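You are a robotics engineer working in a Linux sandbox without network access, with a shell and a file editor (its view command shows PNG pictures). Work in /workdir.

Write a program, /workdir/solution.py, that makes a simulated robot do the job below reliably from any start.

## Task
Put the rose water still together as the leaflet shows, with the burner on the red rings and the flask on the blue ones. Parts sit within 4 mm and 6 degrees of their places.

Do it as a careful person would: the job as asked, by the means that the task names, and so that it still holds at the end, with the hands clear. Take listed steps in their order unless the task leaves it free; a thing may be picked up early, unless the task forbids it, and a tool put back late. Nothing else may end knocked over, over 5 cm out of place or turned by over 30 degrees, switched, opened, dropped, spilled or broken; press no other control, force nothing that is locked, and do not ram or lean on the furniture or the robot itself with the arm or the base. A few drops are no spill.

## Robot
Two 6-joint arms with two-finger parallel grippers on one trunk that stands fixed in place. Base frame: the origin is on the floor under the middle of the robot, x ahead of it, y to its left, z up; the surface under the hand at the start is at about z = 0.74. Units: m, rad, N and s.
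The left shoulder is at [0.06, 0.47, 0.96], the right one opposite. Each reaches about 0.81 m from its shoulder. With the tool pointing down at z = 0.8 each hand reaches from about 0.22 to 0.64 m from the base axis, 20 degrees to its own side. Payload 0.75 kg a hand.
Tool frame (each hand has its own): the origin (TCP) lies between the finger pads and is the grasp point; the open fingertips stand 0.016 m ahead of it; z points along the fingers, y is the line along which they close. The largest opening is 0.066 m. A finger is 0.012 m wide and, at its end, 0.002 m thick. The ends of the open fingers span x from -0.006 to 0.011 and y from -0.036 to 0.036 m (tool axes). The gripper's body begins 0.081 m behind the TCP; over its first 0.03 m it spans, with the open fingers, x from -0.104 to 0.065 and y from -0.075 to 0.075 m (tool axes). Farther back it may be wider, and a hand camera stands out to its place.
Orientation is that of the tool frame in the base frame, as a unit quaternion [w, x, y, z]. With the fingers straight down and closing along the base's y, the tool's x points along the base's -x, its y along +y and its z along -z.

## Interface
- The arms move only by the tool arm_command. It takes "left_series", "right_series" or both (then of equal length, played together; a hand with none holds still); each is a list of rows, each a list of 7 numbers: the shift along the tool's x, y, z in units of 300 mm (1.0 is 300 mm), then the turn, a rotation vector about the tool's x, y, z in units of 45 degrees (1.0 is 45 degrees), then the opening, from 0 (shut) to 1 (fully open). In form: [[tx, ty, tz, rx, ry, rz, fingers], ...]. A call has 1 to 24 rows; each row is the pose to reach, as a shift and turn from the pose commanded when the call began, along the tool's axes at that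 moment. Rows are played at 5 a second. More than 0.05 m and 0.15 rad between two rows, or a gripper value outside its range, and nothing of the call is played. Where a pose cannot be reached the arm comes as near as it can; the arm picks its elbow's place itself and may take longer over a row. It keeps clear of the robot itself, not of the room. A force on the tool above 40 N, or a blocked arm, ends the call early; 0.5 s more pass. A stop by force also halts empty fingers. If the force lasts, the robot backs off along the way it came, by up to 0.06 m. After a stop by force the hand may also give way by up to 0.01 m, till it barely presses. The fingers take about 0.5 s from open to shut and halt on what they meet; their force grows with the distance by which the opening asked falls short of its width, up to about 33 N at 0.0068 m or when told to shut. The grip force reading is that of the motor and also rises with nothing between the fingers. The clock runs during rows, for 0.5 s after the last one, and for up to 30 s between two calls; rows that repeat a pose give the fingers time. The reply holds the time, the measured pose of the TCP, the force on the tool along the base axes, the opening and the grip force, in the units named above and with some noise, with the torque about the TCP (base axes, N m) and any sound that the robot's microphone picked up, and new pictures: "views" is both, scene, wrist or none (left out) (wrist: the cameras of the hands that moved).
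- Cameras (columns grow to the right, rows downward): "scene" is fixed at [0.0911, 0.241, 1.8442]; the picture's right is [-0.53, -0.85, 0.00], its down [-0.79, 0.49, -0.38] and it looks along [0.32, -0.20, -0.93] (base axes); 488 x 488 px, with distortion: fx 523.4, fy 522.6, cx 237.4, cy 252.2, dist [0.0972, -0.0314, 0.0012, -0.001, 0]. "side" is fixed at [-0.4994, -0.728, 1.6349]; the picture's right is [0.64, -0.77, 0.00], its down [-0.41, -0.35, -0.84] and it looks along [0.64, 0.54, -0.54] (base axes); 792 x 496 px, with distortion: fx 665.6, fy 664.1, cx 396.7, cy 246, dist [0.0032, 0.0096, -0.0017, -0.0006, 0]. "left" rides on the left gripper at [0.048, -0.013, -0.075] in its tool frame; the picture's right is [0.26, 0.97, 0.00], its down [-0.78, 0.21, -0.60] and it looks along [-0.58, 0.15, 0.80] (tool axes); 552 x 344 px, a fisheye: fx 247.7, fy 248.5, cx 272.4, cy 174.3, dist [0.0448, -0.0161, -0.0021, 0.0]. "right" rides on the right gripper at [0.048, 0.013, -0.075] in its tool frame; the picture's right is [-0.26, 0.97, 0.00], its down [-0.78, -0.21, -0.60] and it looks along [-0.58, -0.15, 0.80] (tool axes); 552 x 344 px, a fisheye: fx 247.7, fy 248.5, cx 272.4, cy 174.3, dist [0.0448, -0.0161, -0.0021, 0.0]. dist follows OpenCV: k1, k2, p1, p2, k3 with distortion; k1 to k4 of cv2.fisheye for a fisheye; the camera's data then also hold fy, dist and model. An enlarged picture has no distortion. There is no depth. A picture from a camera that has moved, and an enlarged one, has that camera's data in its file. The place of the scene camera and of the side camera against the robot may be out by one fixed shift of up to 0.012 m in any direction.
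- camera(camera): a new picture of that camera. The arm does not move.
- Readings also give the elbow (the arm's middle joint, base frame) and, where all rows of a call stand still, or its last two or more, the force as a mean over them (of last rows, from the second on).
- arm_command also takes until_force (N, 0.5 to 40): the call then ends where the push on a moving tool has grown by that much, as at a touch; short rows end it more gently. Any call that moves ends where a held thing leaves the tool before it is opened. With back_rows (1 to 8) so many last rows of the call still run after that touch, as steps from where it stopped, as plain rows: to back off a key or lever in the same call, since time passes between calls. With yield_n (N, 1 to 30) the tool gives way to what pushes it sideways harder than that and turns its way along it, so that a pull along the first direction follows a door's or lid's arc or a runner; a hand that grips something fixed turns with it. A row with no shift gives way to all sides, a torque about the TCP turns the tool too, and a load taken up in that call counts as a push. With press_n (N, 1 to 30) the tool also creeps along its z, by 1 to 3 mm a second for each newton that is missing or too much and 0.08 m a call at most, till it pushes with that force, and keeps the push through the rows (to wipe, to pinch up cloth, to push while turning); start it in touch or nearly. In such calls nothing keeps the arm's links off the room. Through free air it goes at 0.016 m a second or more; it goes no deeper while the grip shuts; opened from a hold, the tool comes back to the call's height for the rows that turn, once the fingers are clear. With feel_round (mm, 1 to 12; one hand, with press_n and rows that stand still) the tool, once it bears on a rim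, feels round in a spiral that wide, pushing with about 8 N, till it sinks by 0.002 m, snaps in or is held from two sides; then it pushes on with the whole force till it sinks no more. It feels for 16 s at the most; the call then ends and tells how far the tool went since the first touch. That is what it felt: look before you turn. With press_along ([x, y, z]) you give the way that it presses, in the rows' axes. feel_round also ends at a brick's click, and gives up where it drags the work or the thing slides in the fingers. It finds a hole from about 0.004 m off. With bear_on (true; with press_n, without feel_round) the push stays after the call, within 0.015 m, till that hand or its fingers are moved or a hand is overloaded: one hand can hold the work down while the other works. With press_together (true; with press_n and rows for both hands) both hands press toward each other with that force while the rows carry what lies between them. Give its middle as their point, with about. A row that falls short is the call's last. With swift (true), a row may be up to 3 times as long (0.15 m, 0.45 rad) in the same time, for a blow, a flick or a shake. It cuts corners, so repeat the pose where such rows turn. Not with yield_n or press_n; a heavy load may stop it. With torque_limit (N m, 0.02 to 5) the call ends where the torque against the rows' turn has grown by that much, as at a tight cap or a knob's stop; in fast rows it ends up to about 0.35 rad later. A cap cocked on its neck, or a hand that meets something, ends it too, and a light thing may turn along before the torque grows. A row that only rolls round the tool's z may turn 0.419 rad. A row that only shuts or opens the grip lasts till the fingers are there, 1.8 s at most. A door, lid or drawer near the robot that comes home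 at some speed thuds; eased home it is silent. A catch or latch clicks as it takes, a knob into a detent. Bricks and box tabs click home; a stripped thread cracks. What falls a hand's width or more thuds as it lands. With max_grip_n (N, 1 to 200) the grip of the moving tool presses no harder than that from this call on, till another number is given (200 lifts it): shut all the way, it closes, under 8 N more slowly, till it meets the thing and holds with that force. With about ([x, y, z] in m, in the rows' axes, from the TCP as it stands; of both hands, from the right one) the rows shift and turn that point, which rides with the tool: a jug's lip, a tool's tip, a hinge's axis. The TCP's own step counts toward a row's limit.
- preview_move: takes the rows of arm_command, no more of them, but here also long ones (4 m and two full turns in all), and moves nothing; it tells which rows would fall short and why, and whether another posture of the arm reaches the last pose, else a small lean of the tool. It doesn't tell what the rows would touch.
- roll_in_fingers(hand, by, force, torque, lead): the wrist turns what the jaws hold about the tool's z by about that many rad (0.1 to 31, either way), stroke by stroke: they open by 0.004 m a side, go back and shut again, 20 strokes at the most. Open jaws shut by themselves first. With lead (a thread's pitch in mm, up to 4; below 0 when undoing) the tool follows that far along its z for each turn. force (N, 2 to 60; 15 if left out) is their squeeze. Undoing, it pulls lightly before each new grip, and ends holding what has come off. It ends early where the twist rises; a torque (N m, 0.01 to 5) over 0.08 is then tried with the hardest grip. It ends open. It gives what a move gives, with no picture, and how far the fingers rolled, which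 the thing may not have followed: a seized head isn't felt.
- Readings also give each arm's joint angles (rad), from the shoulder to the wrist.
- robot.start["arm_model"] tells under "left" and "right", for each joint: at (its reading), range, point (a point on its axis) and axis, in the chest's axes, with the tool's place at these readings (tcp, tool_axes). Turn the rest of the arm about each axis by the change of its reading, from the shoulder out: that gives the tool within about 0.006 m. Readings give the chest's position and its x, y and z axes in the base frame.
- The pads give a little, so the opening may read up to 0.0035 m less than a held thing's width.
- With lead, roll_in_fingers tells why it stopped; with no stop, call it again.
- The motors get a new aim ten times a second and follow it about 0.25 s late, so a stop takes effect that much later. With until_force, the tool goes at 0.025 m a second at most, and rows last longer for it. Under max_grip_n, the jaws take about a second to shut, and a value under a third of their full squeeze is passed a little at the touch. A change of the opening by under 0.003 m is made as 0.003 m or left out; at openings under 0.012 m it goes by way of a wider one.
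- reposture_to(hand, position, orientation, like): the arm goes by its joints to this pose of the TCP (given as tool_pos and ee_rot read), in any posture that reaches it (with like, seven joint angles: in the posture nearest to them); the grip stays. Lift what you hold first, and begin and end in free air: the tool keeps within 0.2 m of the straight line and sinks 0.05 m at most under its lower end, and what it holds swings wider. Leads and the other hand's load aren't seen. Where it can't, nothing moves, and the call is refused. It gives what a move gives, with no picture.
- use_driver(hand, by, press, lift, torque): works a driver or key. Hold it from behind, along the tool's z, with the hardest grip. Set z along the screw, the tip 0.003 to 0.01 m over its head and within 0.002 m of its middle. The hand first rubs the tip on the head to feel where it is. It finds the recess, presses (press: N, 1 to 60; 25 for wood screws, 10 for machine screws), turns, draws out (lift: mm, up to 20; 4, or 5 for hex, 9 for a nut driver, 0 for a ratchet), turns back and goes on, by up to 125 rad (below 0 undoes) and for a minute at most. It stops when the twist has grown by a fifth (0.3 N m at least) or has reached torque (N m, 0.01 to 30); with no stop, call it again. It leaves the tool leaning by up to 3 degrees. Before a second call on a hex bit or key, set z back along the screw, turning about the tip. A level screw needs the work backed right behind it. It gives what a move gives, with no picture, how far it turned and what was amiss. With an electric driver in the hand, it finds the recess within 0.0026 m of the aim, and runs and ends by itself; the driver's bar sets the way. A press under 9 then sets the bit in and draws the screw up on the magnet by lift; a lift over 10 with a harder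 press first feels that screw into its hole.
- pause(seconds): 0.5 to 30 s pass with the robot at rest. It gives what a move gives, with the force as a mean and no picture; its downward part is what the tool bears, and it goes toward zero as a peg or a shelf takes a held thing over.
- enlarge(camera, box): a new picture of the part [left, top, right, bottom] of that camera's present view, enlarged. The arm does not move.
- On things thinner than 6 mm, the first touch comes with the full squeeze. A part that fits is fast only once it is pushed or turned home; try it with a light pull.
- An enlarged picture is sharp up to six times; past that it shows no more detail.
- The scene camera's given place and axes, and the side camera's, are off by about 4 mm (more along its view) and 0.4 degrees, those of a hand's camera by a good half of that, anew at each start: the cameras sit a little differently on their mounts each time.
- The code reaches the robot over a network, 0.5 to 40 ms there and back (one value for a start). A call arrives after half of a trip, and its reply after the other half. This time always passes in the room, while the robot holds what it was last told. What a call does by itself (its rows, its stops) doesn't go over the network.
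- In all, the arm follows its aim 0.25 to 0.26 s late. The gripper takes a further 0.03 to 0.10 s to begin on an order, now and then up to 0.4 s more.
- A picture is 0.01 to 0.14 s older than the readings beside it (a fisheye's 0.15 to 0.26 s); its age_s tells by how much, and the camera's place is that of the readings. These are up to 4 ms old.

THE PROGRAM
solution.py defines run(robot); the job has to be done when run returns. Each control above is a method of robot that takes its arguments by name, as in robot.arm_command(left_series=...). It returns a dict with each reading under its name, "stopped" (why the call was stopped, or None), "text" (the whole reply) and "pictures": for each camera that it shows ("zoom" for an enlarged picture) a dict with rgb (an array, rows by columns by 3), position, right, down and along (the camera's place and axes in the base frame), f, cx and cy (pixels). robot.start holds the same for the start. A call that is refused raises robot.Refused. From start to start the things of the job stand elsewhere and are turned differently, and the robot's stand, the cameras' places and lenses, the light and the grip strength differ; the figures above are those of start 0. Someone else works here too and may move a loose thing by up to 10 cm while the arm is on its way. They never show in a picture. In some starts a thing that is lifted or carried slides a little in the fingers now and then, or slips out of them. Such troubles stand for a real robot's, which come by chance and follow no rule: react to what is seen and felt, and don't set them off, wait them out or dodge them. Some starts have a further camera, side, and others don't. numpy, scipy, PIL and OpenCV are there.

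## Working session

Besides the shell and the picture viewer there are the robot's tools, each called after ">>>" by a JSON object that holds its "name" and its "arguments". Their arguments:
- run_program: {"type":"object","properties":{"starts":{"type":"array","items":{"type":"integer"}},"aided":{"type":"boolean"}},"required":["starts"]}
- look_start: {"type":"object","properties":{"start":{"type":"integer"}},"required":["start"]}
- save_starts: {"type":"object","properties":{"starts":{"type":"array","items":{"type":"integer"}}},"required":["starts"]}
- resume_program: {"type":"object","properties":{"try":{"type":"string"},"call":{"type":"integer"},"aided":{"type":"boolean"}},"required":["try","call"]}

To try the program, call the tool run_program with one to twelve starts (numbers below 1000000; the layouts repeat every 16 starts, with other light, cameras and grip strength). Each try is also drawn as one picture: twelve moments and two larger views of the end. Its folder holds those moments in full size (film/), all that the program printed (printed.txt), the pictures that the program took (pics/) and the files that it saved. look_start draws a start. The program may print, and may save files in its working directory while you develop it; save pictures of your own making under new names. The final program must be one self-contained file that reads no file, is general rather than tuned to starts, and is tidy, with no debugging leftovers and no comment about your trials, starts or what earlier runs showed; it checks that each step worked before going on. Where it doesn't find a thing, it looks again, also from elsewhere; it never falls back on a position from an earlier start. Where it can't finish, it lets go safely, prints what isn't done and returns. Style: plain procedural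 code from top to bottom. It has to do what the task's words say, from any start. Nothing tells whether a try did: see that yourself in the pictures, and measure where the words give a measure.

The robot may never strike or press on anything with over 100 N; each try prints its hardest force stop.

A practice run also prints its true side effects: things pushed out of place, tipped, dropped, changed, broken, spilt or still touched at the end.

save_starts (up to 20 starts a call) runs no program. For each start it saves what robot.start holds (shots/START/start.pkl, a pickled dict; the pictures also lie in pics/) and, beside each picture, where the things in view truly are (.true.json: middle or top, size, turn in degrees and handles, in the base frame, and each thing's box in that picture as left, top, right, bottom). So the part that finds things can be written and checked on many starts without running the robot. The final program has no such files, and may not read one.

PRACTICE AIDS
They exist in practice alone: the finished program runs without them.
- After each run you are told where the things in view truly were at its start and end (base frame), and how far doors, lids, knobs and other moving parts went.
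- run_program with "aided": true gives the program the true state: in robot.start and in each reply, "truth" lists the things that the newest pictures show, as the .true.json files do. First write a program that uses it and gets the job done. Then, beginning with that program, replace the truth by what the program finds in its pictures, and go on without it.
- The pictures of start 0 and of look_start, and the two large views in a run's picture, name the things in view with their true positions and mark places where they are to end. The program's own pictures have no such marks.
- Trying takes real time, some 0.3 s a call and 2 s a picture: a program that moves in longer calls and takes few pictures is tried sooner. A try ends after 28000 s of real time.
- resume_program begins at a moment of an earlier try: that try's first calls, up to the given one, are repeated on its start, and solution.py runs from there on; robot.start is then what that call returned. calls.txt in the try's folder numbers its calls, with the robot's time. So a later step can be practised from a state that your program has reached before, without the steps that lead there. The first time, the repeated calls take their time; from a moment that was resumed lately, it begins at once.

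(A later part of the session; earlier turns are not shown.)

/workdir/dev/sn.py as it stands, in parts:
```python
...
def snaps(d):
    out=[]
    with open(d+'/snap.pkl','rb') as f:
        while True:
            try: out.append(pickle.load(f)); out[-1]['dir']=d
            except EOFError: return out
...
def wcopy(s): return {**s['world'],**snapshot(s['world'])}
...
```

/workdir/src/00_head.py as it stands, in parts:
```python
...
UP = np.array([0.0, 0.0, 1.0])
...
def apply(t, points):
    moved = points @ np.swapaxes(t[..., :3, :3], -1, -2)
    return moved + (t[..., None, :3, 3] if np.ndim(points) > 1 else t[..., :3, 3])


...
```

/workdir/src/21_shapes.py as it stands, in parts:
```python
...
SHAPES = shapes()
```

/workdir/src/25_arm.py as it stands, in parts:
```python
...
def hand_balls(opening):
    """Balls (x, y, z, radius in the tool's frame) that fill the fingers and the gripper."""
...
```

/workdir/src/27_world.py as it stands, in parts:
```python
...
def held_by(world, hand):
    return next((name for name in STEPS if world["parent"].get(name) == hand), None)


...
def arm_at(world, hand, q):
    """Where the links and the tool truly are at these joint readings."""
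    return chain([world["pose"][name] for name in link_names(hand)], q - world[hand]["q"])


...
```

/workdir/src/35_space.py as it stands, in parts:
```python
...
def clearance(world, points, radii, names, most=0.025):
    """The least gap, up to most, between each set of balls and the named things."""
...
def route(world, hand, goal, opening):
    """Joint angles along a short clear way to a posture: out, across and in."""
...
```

View /workdir/v/a.png

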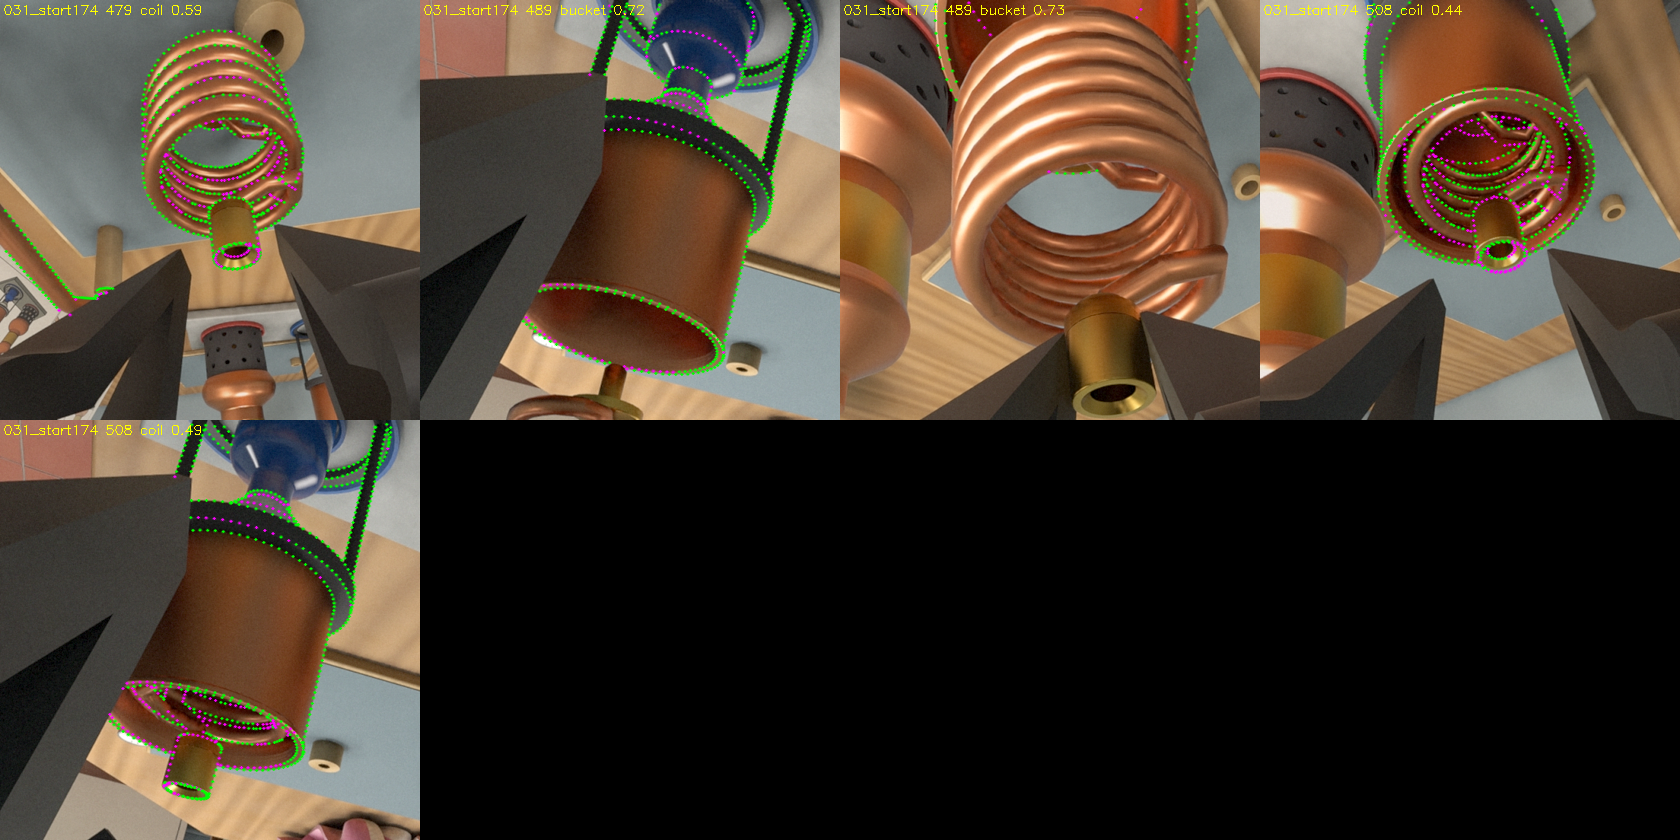

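```bash
cd /workdir && grep TEXT runs/031_start186/log.txt | cut -c1-200 | head; sed -n 612,631p runs/031_start186/calls.txt | tr '\n' ';'; cat > dev/t49.py <<'EOF'
from sn import *
d,a,b=sys.argv[1],int(sys.argv[2]),int(sys.argv[3])
for s in snaps(d):
    if a<=s['n']<=b:
        print(s['n'],s['kind'],s.get('name',s.get('h')),[(k,s['truth'][k]['centre'],s['truth'][k]['tilt']) for k in sys.argv[4:]])
        if s['kind']=='route':
            w=wcopy(s); h=s['h']; way=route(w,h,s['goal'],s['opening']); 
            for q in way[::max(1,len(way)//14)]:
                L=arm_at(w,h,q); k=sys.argv[4]; B=hand_balls(s['opening'])
                fa=apply(L[2],np.outer(np.linspace(0,.3,13),UP))
                print('    q',q,'tcp',L[6][:3,3].round(3),'hand gap %.3f'%clearance(w,apply(L[6],B[:,:3]),B[:,3],[k],.3),'forearm axis gap %.3f'%clearance(w,fa,0,[k],.3),'load %.3f'%(clearance(w,apply(L[6]@w['pose'][held_by(w,h)],SHAPES[held_by(w,h)]['skin']),0,[k],.3) if held_by(w,h) else 0))
EOF
python dev/t49.py runs/031_start186 612 631 dome
```

```text
478 p238 TEXT ['heard: thud']
772 p406 TEXT ['heard: thud', 'stopped in row 7 (right hand): the held thing left the tool; the commanded pose is now the measured one']
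612 854.5 s enlarge;613 862.9 s arm_command;614 864.8 s arm_command;615 866.0 s arm_command;616 866.0 s camera;617 866.3 s enlarge;618 868.7 s arm_command;619 868.7 s enlarge;620 870.5 s arm_command;621 872.0 s arm_command;622 873.1 s arm_command;623 874.2 s arm_command;624 876.4 s arm_command;625 876.4 s enlarge;626 882.0 s arm_command;627 883.3 s arm_command;628 883.3 s enlarge;629 883.3 s enlarge;630 884.8 s enlarge;631 884.8 s enlarge;612 confirm coil [('dome', [0.852, 0.407, 0.762], 121)]
612 advance pipe [('dome', [0.852, 0.407, 0.762], 121)]
612 plan pipe [('dome', [0.852, 0.407, 0.762], 121)]
612 route right [('dome', [0.852, 0.407, 0.762], 121)]
    q [ 0.76  0.65  1.1   0.16  0.67 -0.3 ] tcp [ 0.51 -0.01  0.96] hand gap 0.029 forearm axis gap 0.157 load 0.000
    q [ 0.76  0.64  1.06  0.15  0.73 -0.29] tcp [ 0.51 -0.01  0.98] hand gap 0.043 forearm axis gap 0.175 load 0.000
    q [ 0.76  0.63  1.03  0.14  0.76 -0.28] tcp [ 0.51 -0.01  0.99] hand gap 0.050 forearm axis gap 0.184 load 0.000
    q [ 0.75  0.66  1.    0.07  0.8  -0.02] tcp [ 0.52 -0.02  0.97] hand gap 0.046 forearm axis gap 0.178 load 0.000
    q [0.73 0.7  0.98 0.   0.85 0.24] tcp [ 0.53 -0.04  0.96] hand gap 0.044 forearm axis gap 0.173 load 0.000
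    q [ 0.72  0.73  0.95 -0.06  0.9   0.5 ] tcp [ 0.54 -0.06  0.94] hand gap 0.046 forearm axis gap 0.169 load 0.000
    q [ 0.7   0.76  0.92 -0.13  0.95  0.77] tcp [ 0.55 -0.07  0.93] hand gap 0.050 forearm axis gap 0.165 load 0.000
    q [ 0.69  0.79  0.9  -0.2   0.99  1.03] tcp [ 0.56 -0.1   0.92] hand gap 0.056 forearm axis gap 0.163 load 0.000
    q [ 0.67  0.82  0.87 -0.27  1.04  1.29] tcp [ 0.57 -0.12  0.91] hand gap 0.068 forearm axis gap 0.162 load 0.000
    q [ 0.66  0.86  0.84 -0.34  1.09  1.55] tcp [ 0.58 -0.14  0.9 ] hand gap 0.079 forearm axis gap 0.162 load 0.000
    q [ 0.64  0.89  0.82 -0.41  1.13  1.81] tcp [ 0.59 -0.16  0.89] hand gap 0.094 forearm axis gap 0.163 load 0.000
    q [ 0.62  0.92  0.79 -0.48  1.18  2.08] tcp [ 0.6  -0.18  0.88] hand gap 0.115 forearm axis gap 0.166 load 0.000
    q [ 0.61  0.95  0.76 -0.55  1.23  2.34] tcp [ 0.61 -0.2   0.87] hand gap 0.123 forearm axis gap 0.169 load 0.000
    q [ 0.6   0.97  0.75 -0.58  1.25  2.47] tcp [ 0.61 -0.21  0.87] hand gap 0.126 forearm axis gap 0.170 load 0.000
617 confirm pipe [('dome', [0.852, 0.407, 0.762], 121)]
619 confirm pipe [('dome', [0.852, 0.407, 0.762], 121)]
625 confirm pipe [('dome', [0.852, 0.407, 0.762], 121)]
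625 route right [('dome', [0.852, 0.407, 0.762], 121)]
    q [ 0.56  1.03  0.64 -0.55  1.27  2.41] tcp [ 0.63 -0.23  0.86] hand gap 0.142 forearm axis gap 0.185 load 0.231
    q [ 0.56  1.02  0.59 -0.54  1.33  2.38] tcp [ 0.63 -0.23  0.89] hand gap 0.148 forearm axis gap 0.196 load 0.226
    q [ 0.56  1.02  0.5  -0.53  1.4   2.34] tcp [ 0.63 -0.23  0.91] hand gap 0.150 forearm axis gap 0.205 load 0.224
    q [ 0.56  1.03  0.45 -0.53  1.44  2.31] tcp [ 0.63 -0.23  0.92] hand gap 0.153 forearm axis gap 0.210 load 0.223
    q [ 0.58  0.99  0.49 -0.46  1.42  2.15] tcp [ 0.62 -0.21  0.93] hand gap 0.144 forearm axis gap 0.211 load 0.194
    q [ 0.59  0.95  0.54 -0.38  1.39  1.99] tcp [ 0.61 -0.19  0.93] hand gap 0.137 forearm axis gap 0.212 load 0.164
    q [ 0.6   0.9   0.59 -0.31  1.37  1.84] tcp [ 0.59 -0.17  0.94] hand gap 0.125 forearm axis gap 0.214 load 0.135
    q [ 0.61  0.86  0.64 -0.24  1.34  1.68] tcp [ 0.58 -0.15  0.94] hand gap 0.113 forearm axis gap 0.216 load 0.107
    q [ 0.63  0.82  0.69 -0.17  1.32  1.52] tcp [ 0.56 -0.14  0.95] hand gap 0.103 forearm axis gap 0.219 load 0.081
    q [ 0.64  0.78  0.74 -0.09  1.29  1.36] tcp [ 0.55 -0.12  0.96] hand gap 0.094 forearm axis gap 0.222 load 0.059
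    q [ 0.65  0.73  0.79 -0.02  1.27  1.2 ] tcp [ 0.53 -0.1   0.97] hand gap 0.089 forearm axis gap 0.225 load 0.041
    q [0.67 0.69 0.84 0.05 1.24 1.05] tcp [ 0.52 -0.09  0.98] hand gap 0.089 forearm axis gap 0.229 load 0.026
    q [0.68 0.65 0.89 0.13 1.22 0.89] tcp [ 0.5  -0.08  0.99] hand gap 0.076 forearm axis gap 0.233 load 0.021
    q [0.69 0.6  0.94 0.2  1.19 0.73] tcp [ 0.48 -0.06  1.  ] hand gap 0.065 forearm axis gap 0.238 load 0.020
    q [0.71 0.56 0.98 0.27 1.17 0.57] tcp [ 0.46 -0.05  1.02] hand gap 0.052 forearm axis gap 0.243 load 0.025
    q [0.72 0.52 1.03 0.35 1.14 0.41] tcp [ 0.44 -0.04  1.03] hand gap 0.047 forearm axis gap 0.249 load 0.032
    q [0.72 0.56 0.96 0.34 1.17 0.43] tcp [ 0.45 -0.03  1.03] hand gap 0.050 forearm axis gap 0.246 load 0.024
    q [0.73 0.67 0.78 0.33 1.24 0.46] tcp [ 0.46 -0.02  1.03] hand gap 0.061 forearm axis gap 0.242 load 0.015
629 confirm pipe [('dome', [0.852, 0.407, 0.762], 121)]
631 confirm dome [('dome', [0.852, 0.407, 0.762], 121)]
```

```bash
cd /workdir && ls && wc -l src/* && cat build.sh
```

```text
__pycache__
build.sh
dev
mont.py
pics
runs
shots
solution.py
src
start0
v
   101 src/00_head.py
   138 src/10_solid.py
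    22 src/15_dist.py
    56 src/20_tables.py
    59 src/21_shapes.py
    60 src/22_job.py
    67 src/25_arm.py
   169 src/27_world.py
   220 src/30_vision.py
    96 src/35_space.py
   113 src/40_motion.py
   170 src/45_look.py
   422 src/50_survey.py
   341 src/60_plan.py
   213 src/70_work.py
    83 src/80_run.py
  2330 total
#!/bin/sh
cd /workdir; cat src/*.py "$@" > solution.py; python -m py_compile solution.py
```

```bash
cd /workdir && cat src/00_head.py src/22_job.py src/25_arm.py src/27_world.py
```

```text
"""Puts the rose water still together in the order of its leaflet.

Every part has a shape model.  The models' edges are fitted to the pictures, and one Kalman
filter keeps the poses of the parts, the cameras and the hands.  Each part is then picked,
lined up over its seat by sight, set down and checked before the next one is begun.
Lengths are in metres, except in the shape tables, which are in millimetres.
"""
import collections
import contextlib
import functools
import itertools

import cv2
import numpy as np
from scipy.linalg import block_diag
from scipy.spatial import ConvexHull, KDTree
from scipy.spatial.transform import Rotation

MM = 0.001
DEG = np.pi / 180
UP = np.array([0.0, 0.0, 1.0])
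TABLE = 0.74
HANDS = ("left", "right")


# ---------------------------------------------------------------- poses (4 x 4 matrices)

def norm(v):
    return np.sqrt(np.sum(np.square(v), axis=-1))


def unit(v):
    return v / np.maximum(norm(v), 1e-12)[..., None]


def turn(vector):
    return cv2.Rodrigues(np.asarray(vector, float))[0]


def turn_vector(rotation):
    return Rotation.from_matrix(rotation).as_rotvec()


def about(axis, angle):
    """Rotation matrices about the x (0), y (1) or z (2) axis, for one angle or many."""
    i, j = (axis + 1) % 3, (axis + 2) % 3
    out = np.zeros(np.shape(angle) + (3, 3))
    out[..., axis, axis] = 1
    out[..., i, i] = out[..., j, j] = np.cos(angle)
    out[..., j, i] = np.sin(angle)
    out[..., i, j] = -out[..., j, i]
    return out


def angle_between(a, b):
    return np.arccos(np.clip(np.sum(a * b, axis=-1), -1, 1))


def swing(a, b):
    """The shortest rotation that takes the direction a to the direction b."""
    return turn(unit(np.cross(a, b) + [1e-10, 0, 0]) * angle_between(a, b))


def wrap(angle):
    return (angle + np.pi) % (2 * np.pi) - np.pi


def pose(position=(0, 0, 0), rotation=np.eye(3)):
    many = np.broadcast_shapes(np.shape(position)[:-1], np.shape(rotation)[:-2])
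    out = np.zeros(many + (4, 4))
    out[..., :3, :3], out[..., :3, 3], out[..., 3, 3] = rotation, position, 1
    return out


def inverse(t):
    back = np.swapaxes(t[..., :3, :3], -1, -2)
    return pose(-(back @ t[..., :3, 3:])[..., 0], back)


def apply(t, points):
    moved = points @ np.swapaxes(t[..., :3, :3], -1, -2)
    return moved + (t[..., None, :3, 3] if np.ndim(points) > 1 else t[..., :3, 3])


def shifted(t, shift):
    return pose(t[..., :3, 3] + shift, t[..., :3, :3])


def nudged(t, step):
    return pose(t[:3, 3] + step[:3], turn(step[3:]) @ t[:3, :3])


def difference(a, b):
    """The step for which nudged(b, step) is a."""
    return np.r_[a[:3, 3] - b[:3, 3], turn_vector(a[:3, :3] @ b[:3, :3].T)]


def heading(v):
    return np.arctan2(v[..., 1], v[..., 0])


# ---------------------------------------------------------------- the job (millimetres)

# The leaflet's steps: the part, what it sits on, its place there (x, z), how far above that place
# it is clear of everything, and how far above it the tight fit begins.
STEPS = {
    "burner": ("base", RED, 16, 5, 5),
    "wick": ("burner", 0, 22, 12, 12),
    "stove": ("base", RED, 16, 54, 5),
    "boiler": ("stove", 0, 58.5, 8, 8),
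    "column": ("boiler", 0, 55.3, 9, 9),
    "basket": ("column", 0, 11.7, 41, 41),
    "dome": ("column", 0, 44.2, 22, 9),
    "flask": ("base", BLUE, 16, 5, 5),
    "funnel": ("flask", 0, 38, 12, 12),
    "tripod": ("base", BLUE, 16, 73, 5),
    "bucket": ("tripod", 0, 83.3, 7, 7),
    "coil": ("bucket", 0, -8, 78, 16),
    "pipe": ("dome", -RED, 12, 9, 9),
    "thermometer": ("pipe", RED, 69.5, 16, 16),
}
# How many ways round a part may sit; those not named are round.
WAYS_ROUND = {"tripod": 3, "pipe": 1, "base": 1}

# Where each thing can be held: height on its axis, distance from the axis (0: across the part,
# else by its wall), width, how much wider to open, how far the fingertips reach past that place,
# and a penalty.
GRIPS = {
    "burner": [(15, 0, 48, 14, 6, 0), (32, 0, 20, 14, 3.5, 2)],
    "wick": [(22.7, 0, 14, 14, 3, 0), (6, 0, 12, 14, 4, 2), (20, 0, 14, 9, 2.5, 3)],
    "stove": [(56, 40.7, 3, 14, 9, 0), (10, 40.7, 3, 14, 9, 1), (61, 40.7, 3, 9, 4, 3),
              (5, 40.7, 3, 9, 4, 3)],
    "boiler": [(59, 0, 56, 10, 6, 0), (59, 26.8, 3, 14, 6, 3)],
    "column": [(41, 0, 56, 10, 8, 0), (28, 0, 56, 10, 8, 0.5), (44, 26.7, 3, 14, 8, 3)],
    "basket": [(48, 0, 13, 14, 5, 0), (16, 0, 48, 14, 7, 1)],
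    "dome": [(52, 0, 17, 14, 6, 0), (17, 0, 59, 7, 6, 3)],
    "flask": [(24, 0, 40, 14, 7, 0), (46, 0, 18, 14, 5, 0.3), (22, 0, 40, 9, 4, 3)],
    "funnel": [(30, 0, 38, 14, 4, 0), (6, 0, 10, 14, 4, 2), (30, 0, 38, 9, 3, 3)],
    "tripod": [(86, 37, 12, 14, 5, 0), (2.5, 40.2, 6, 14, 4, 2)],
    "bucket": [(60, 36, 3, 14, 9, 0), (64, 36, 3, 9, 4, 3), (2, 0, 56, 9, 2, 3)],
    "coil": [(94, 0, 16, 14, 7, 0), (5, 0, 7.5, 14, 6, 2)],
    "pipe": [(0, 0, 10, 14, 6, 0), (-18, 0, 10, 14, 6, 0.5), (18, 0, 10, 14, 6, 1),
             (-18, 0, 10, 9, 2.5, 3), (12, 0, 10, 9, 2.5, 3), (78, 0, 13, 10, 3.5, 4),
             (30, 0, 10, 10, 3, 5)],
    "thermometer": [(22, 0, 30, 14, 4.5, 0), (22, 0, 30, 8, 2.5, 3)],
    "base": [(21, 0, 55, 11, 1, 0), (21, 0, 48, 14, 1, 0)],
}
# The base is held by one of its inner rings, the pipe across its long stretch or one of its ends.
ENDS = [pose((RED * MM, 0, 0)), pose((BLUE * MM, 0, 0))]
GRIP_AXES = {"base": ENDS, "pipe": [pose((4 * MM, 0, 69.6 * MM), about(1, 104 * DEG))] * 5 + ENDS}

# The things that the job does not move: from what, how far off (m) and how far round to look.
FIXTURES = {"boiler board": (None, 0.48, 0.33, 0.17),
            "cooler board": ("boiler board", 0, -0.6, 0.12),
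            "leaflet": ("boiler board", 0.3, -0.3, 0.11)}


class Trouble(Exception):
    """A step did not go as planned."""


# ---------------------------------------------------------------- the arms' geometry
# Joint angles are kept as six numbers, with the left arm's turned to the right arm's sense.

SHOULDER = {"left": np.array([0.06, 0.47, 0.96]), "right": np.array([0.06, -0.47, 0.96])}
SENSE = {"left": np.array([-1, 1, 1, -1, 1, -1]), "right": np.ones(6)}
UPPER_ARM, UPPER_ARM_BEND, FOREARM, HAND_LENGTH = 0.30585, 0.19595, 0.3, 0.1997
JOINT_AXES = (2, 1, 1, 2, 1, 2)
JOINT_LOW = np.array([-2.2, -0.75, 0.45, -2.8, 0.25, -2.9])
JOINT_HIGH = np.array([2.2, 1.13, 2.75, 2.8, 2.1, 2.9])
WIDEST = 0.066


def link_places(hand):
    """Where each link, and last the tool, sits in the link before it."""
    return [SHOULDER[hand], 0 * UP, about(1, UPPER_ARM_BEND) @ UP * UPPER_ARM, FOREARM * UP,
            0 * UP, 0 * UP, HAND_LENGTH * UP]


def chain(links, turns):
    """The poses of the six links and the tool, after turning the joints."""
    out = [np.eye(4)]
    for j, axis in enumerate(JOINT_AXES):
        out.append(out[-1] @ links[j] @ pose(rotation=about(axis, turns[..., j])))
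    return out[1:] + [out[-1] @ links[6]]


def tool_at(hand, q):
    """The tool's pose as the robot itself reckons it."""
    return chain([pose(place) for place in link_places(hand)], q)[6]


def jacobian(links, point):
    return np.array([np.r_[np.cross(t[:3, axis], point - t[:3, 3]), t[:3, axis]]
                     for t, axis in zip(links, JOINT_AXES)]).T


def joints_for(hand, t):
    """The inverse of tool_at; the arm comes out stretched where a pose is too far."""
    wrist = t[..., :3, 3] - HAND_LENGTH * t[..., :3, 2] - SHOULDER[hand]
    far = np.clip(norm(wrist), 0.05, UPPER_ARM + FOREARM - 1e-5)
    waist = heading(wrist)
    shoulder = (np.arctan2(norm(wrist[..., :2]), wrist[..., 2]) - UPPER_ARM_BEND
                - np.arccos((UPPER_ARM ** 2 + far ** 2 - FOREARM ** 2) / (2 * UPPER_ARM * far)))
    elbow = (np.pi + UPPER_ARM_BEND
             - np.arccos((UPPER_ARM ** 2 + FOREARM ** 2 - far ** 2) / (2 * UPPER_ARM * FOREARM)))
    m = about(1, -shoulder - elbow) @ about(2, -waist) @ t[..., :3, :3]
    return np.stack([waist, shoulder, elbow, np.arctan2(m[..., 1, 2], m[..., 0, 2]),
                     np.arccos(np.clip(m[..., 2, 2], -1, 1)),
                     np.arctan2(m[..., 2, 1], -m[..., 2, 0])], axis=-1)


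def hand_balls(opening):
    """Balls (x, y, z, radius in the tool's frame) that fill the fingers and the gripper."""
    balls = []
    for z, low, high, inset, r, count in (
            (15, -2.5, 9, 0, 1, 4), (11, -4, 10, 0, 1.8, 4), (5, -6, 11, 0, 3, 3),
            (-3, -9, 12, 0.5, 4.7, 3), (-14, -14, 14, 2, 6.2, 3), (-26, -19, 16, 3.5, 8, 3),
            (-40, -24, 20, 5, 10, 3), (-56, -31, 27, 7, 11, 3), (-70, -31, 27, 7, 11, 3)):
        balls += [(x, side * (opening / 2 / MM + inset + r), z, r)
                  for x in np.linspace(low + r, high - r, count) for side in (-1, 1)]
    balls += [(x, y, -92, 21) for x in (-21, 11) for y in (-60, -30, 0, 30, 60)]
    balls += [(x, y, -86, 17) for x in (32, 52) for y in (-13, 13)]
    balls += [(-88, 0, -116, 36), (-50, 0, -120, 24), (-8, 0, -125, 38), (0, 0, -160, 38),
              (0, 0, -200, 45)]
    return np.array(balls) * MM


# ---------------------------------------------------------------- what is known of the room
# world["pose"][name] is a frame's pose in world["parent"][name] (None: the room).
# world["cov"] is the joint covariance of all frames, six numbers (shift, turn) for each.
# The room's frame is the robot's base as the scene camera first sees it.  A seated part's parent
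# is what it sits on, and a held part's parent is the hand.
# The arms' links are frames too, so every picture from a hand also calibrates its arm.

LINK_SPREADS = np.array([(12, 11, 2, 3, 3, 16), (0.5, 0, 0, 0, 11, 0), (0, 0, 0.5, 0, 11, 0),
                         (0, 0, 0.5, 0, 0, 38), (0, 0, 0, 0, 38, 0), (0, 0, 0.5, 2, 2, 38),
                         (0.7, 0.7, 0.7, 3.5, 3.5, 3.5)]) / 1000


def set_frame(world, name, t, spread=(0, 0), parent=None):
    """Enters a frame anew; spread is (shift, turn), or six standard deviations."""
    if name not in world["slot"]:
        world["slot"][name] = len(world["cov"]) + np.arange(6)
        world["cov"] = np.pad(world["cov"], (0, 6))
    slot = world["slot"][name]
    world["pose"][name], world["parent"][name] = t, parent
    world["cov"][slot, :] = world["cov"][:, slot] = 0
    loosen(world, name, spread)


def loosen(world, name, spread, pivot=None):
    """Allows that a frame has shifted, and turned about a pivot (a thing: about its middle)."""
    t, ways = world["pose"][name], np.diag(np.repeat(spread, 6 // len(spread)).astype(float))
    if name == "base" or name in FIXTURES:
        ways *= [1, 1, 0, 0, 0, 0.3]
    if name in STEPS and not len(SHAPES[name]["rods"]):
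        ways[3:, 3:] -= np.outer(ways[3:, 3:] @ t[:3, 2], t[:3, 2])
    if name in STEPS:
        pivot = apply(t, SHAPES[name]["middle"]) if pivot is None else pivot
        ways[3:, :3] = np.cross(ways[3:, 3:], t[:3, 3] - pivot)
    world["cov"][np.ix_(world["slot"][name], world["slot"][name])] += ways.T @ ways


def lineage(world, name):
    """A frame, its parent, and so on up to the room."""
    return [name] + lineage(world, world["parent"][name]) if name else []


def where(world, name):
    return where(world, world["parent"][name]) @ world["pose"][name] if name else np.eye(4)


def middle(world, name):
    return apply(where(world, name), SHAPES[name]["middle"])


def attach(world, name, parent, spread):
    """Gives a frame another parent, where it is now."""
    set_frame(world, name, inverse(where(world, parent)) @ where(world, name), spread, parent)


def snapshot(world):
    """A copy of the filter, for trying something out."""
    return {key: world[key].copy() for key in ("pose", "parent", "slot", "cov")}


def things(world, *without):
    """The names of what is known to stand on the table."""
    return [name for name in world["pose"] if name in SHAPES and name not in without
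            and not lineage(world, name)[-1].startswith(HANDS)]


def held_by(world, hand):
    return next((name for name in STEPS if world["parent"].get(name) == hand), None)


def seated(world, name):
    return name in STEPS and world["parent"].get(name) == STEPS[name][0]


def riders(world, name):
    """The parts that sit on a thing, or on one another on it."""
    return [part for part in STEPS if seated(world, part) and name in lineage(world, part)[1:]]


def lose(world, name):
    world["lost"].add(name)
    raise Trouble(f"the {name} is not seen where it should be")


def other(hand):
    return HANDS[hand == "left"]


def link_names(hand):
    return [f"{hand} link {j}" for j in range(6)] + [hand]


def arm_at(world, hand, q):
    """Where the links and the tool truly are at these joint readings."""
    return chain([world["pose"][name] for name in link_names(hand)], q - world[hand]["q"])


def reach(world, hand, t):
    """The joint readings at which the tool truly is at these poses."""
    back = SHOULDER[hand] - world["pose"][f"{hand} link 0"][:3, 3]
    q = goal = joints_for(hand, shifted(t, back))
    for _ in range(3):
        q = q + wrap(goal - joints_for(hand, shifted(arm_at(world, hand, q)[6], back)))
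    return np.where(goal[..., 2:3] > JOINT_LOW[2] - 0.1, q, goal)


def leeway(q):
    """How far (rad) the joints stay inside their easy range."""
    return np.minimum(q - JOINT_LOW, JOINT_HIGH - q).min(axis=-1)


def read_joints(reply, hand):
    """The joint readings, sharpened by the tool's position, which has more digits."""
    q = np.delete(reply[f"{hand}_joint angles"], 2) * SENSE[hand]
    links = chain([pose(place) for place in link_places(hand)], q)
    rates = jacobian(links, links[6][:3, 3])[:3]
    miss = reply[f"{hand}_tool_pos"] - links[6][:3, 3]
    return q + np.linalg.solve(rates.T @ rates + 0.04 * np.eye(6), rates.T @ miss)


def turn_arm(world, hand, q):
    """Turns the arm's frames to new joint readings; what was local to the old posture fades."""
    arm = world[hand]
    for name, axis, change in zip(link_names(hand), JOINT_AXES, q - arm["q"]):
        world["pose"][name] = world["pose"][name] @ pose(rotation=about(axis, change))
    kept, slot, home = np.exp(-norm(q - arm["q"])), world["slot"][hand], pose(HAND_LENGTH * UP)
    world["pose"][hand] = nudged(home, kept * difference(world["pose"][hand], home))
    world["cov"][slot, :] *= kept
    world["cov"][:, slot] *= kept
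    loosen(world, hand, LINK_SPREADS[6] * np.sqrt(1 - kept ** 2))
    arm["q"] = q


def take_reading(world, hand, reply):
    turn_arm(world, hand, read_joints(reply, hand))
    width = world[hand]["width"] = reply[f"{hand}_gripper_width"]
    for side in (-1, 1):
        set_frame(world, f"{hand} finger {side}", pose((0, side * width / 2, 0)), parent=hand)


def take_view(world, camera, picture):
    """A hand camera's picture comes with a fresh reading of its arm."""
    if camera in HANDS:
        tool = camera_pose(picture) @ inverse(world[camera]["mount"])
        turn_arm(world, camera, joints_for(camera, tool))
        loosen(world, camera, (0.15 * MM, 0.001))
    return view_of(picture, camera)


def new_world(start):
    """The robot and its cameras; each hand's camera is placed by the fingers that it sees."""
    world = {"pose": {}, "parent": {}, "slot": {}, "cov": np.zeros((0, 0)),
             "lenses": start["pictures"], "lost": {*FIXTURES, "base", *STEPS}, "strayed": set(),
             "tried": collections.defaultdict(list), "surveys": 0, "thud": False}
    set_frame(world, "scene eye", camera_pose(start["pictures"]["scene"]))
    for hand in HANDS:
        q, names = read_joints(start, hand), link_names(hand)
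        world[hand] = {"q": np.zeros(6), "aim": q, "opening": WIDEST}
        for name, place, spread, parent in zip(names, link_places(hand), LINK_SPREADS,
                                               [None] + names):
            set_frame(world, name, pose(place), spread, parent)
        take_reading(world, hand, start)
        world[hand]["mount"] = inverse(where(world, hand)) @ camera_pose(start["pictures"][hand])
        set_frame(world, hand + " eye", world[hand]["mount"], (2.5 * MM, 0.15 * DEG), hand)
        fit(world, [view_of(start["pictures"][hand], hand)],
            [hand + " finger -1", hand + " finger 1"])
        loosen(world, hand + " eye", (0.3 * MM, 0))
    return world
```

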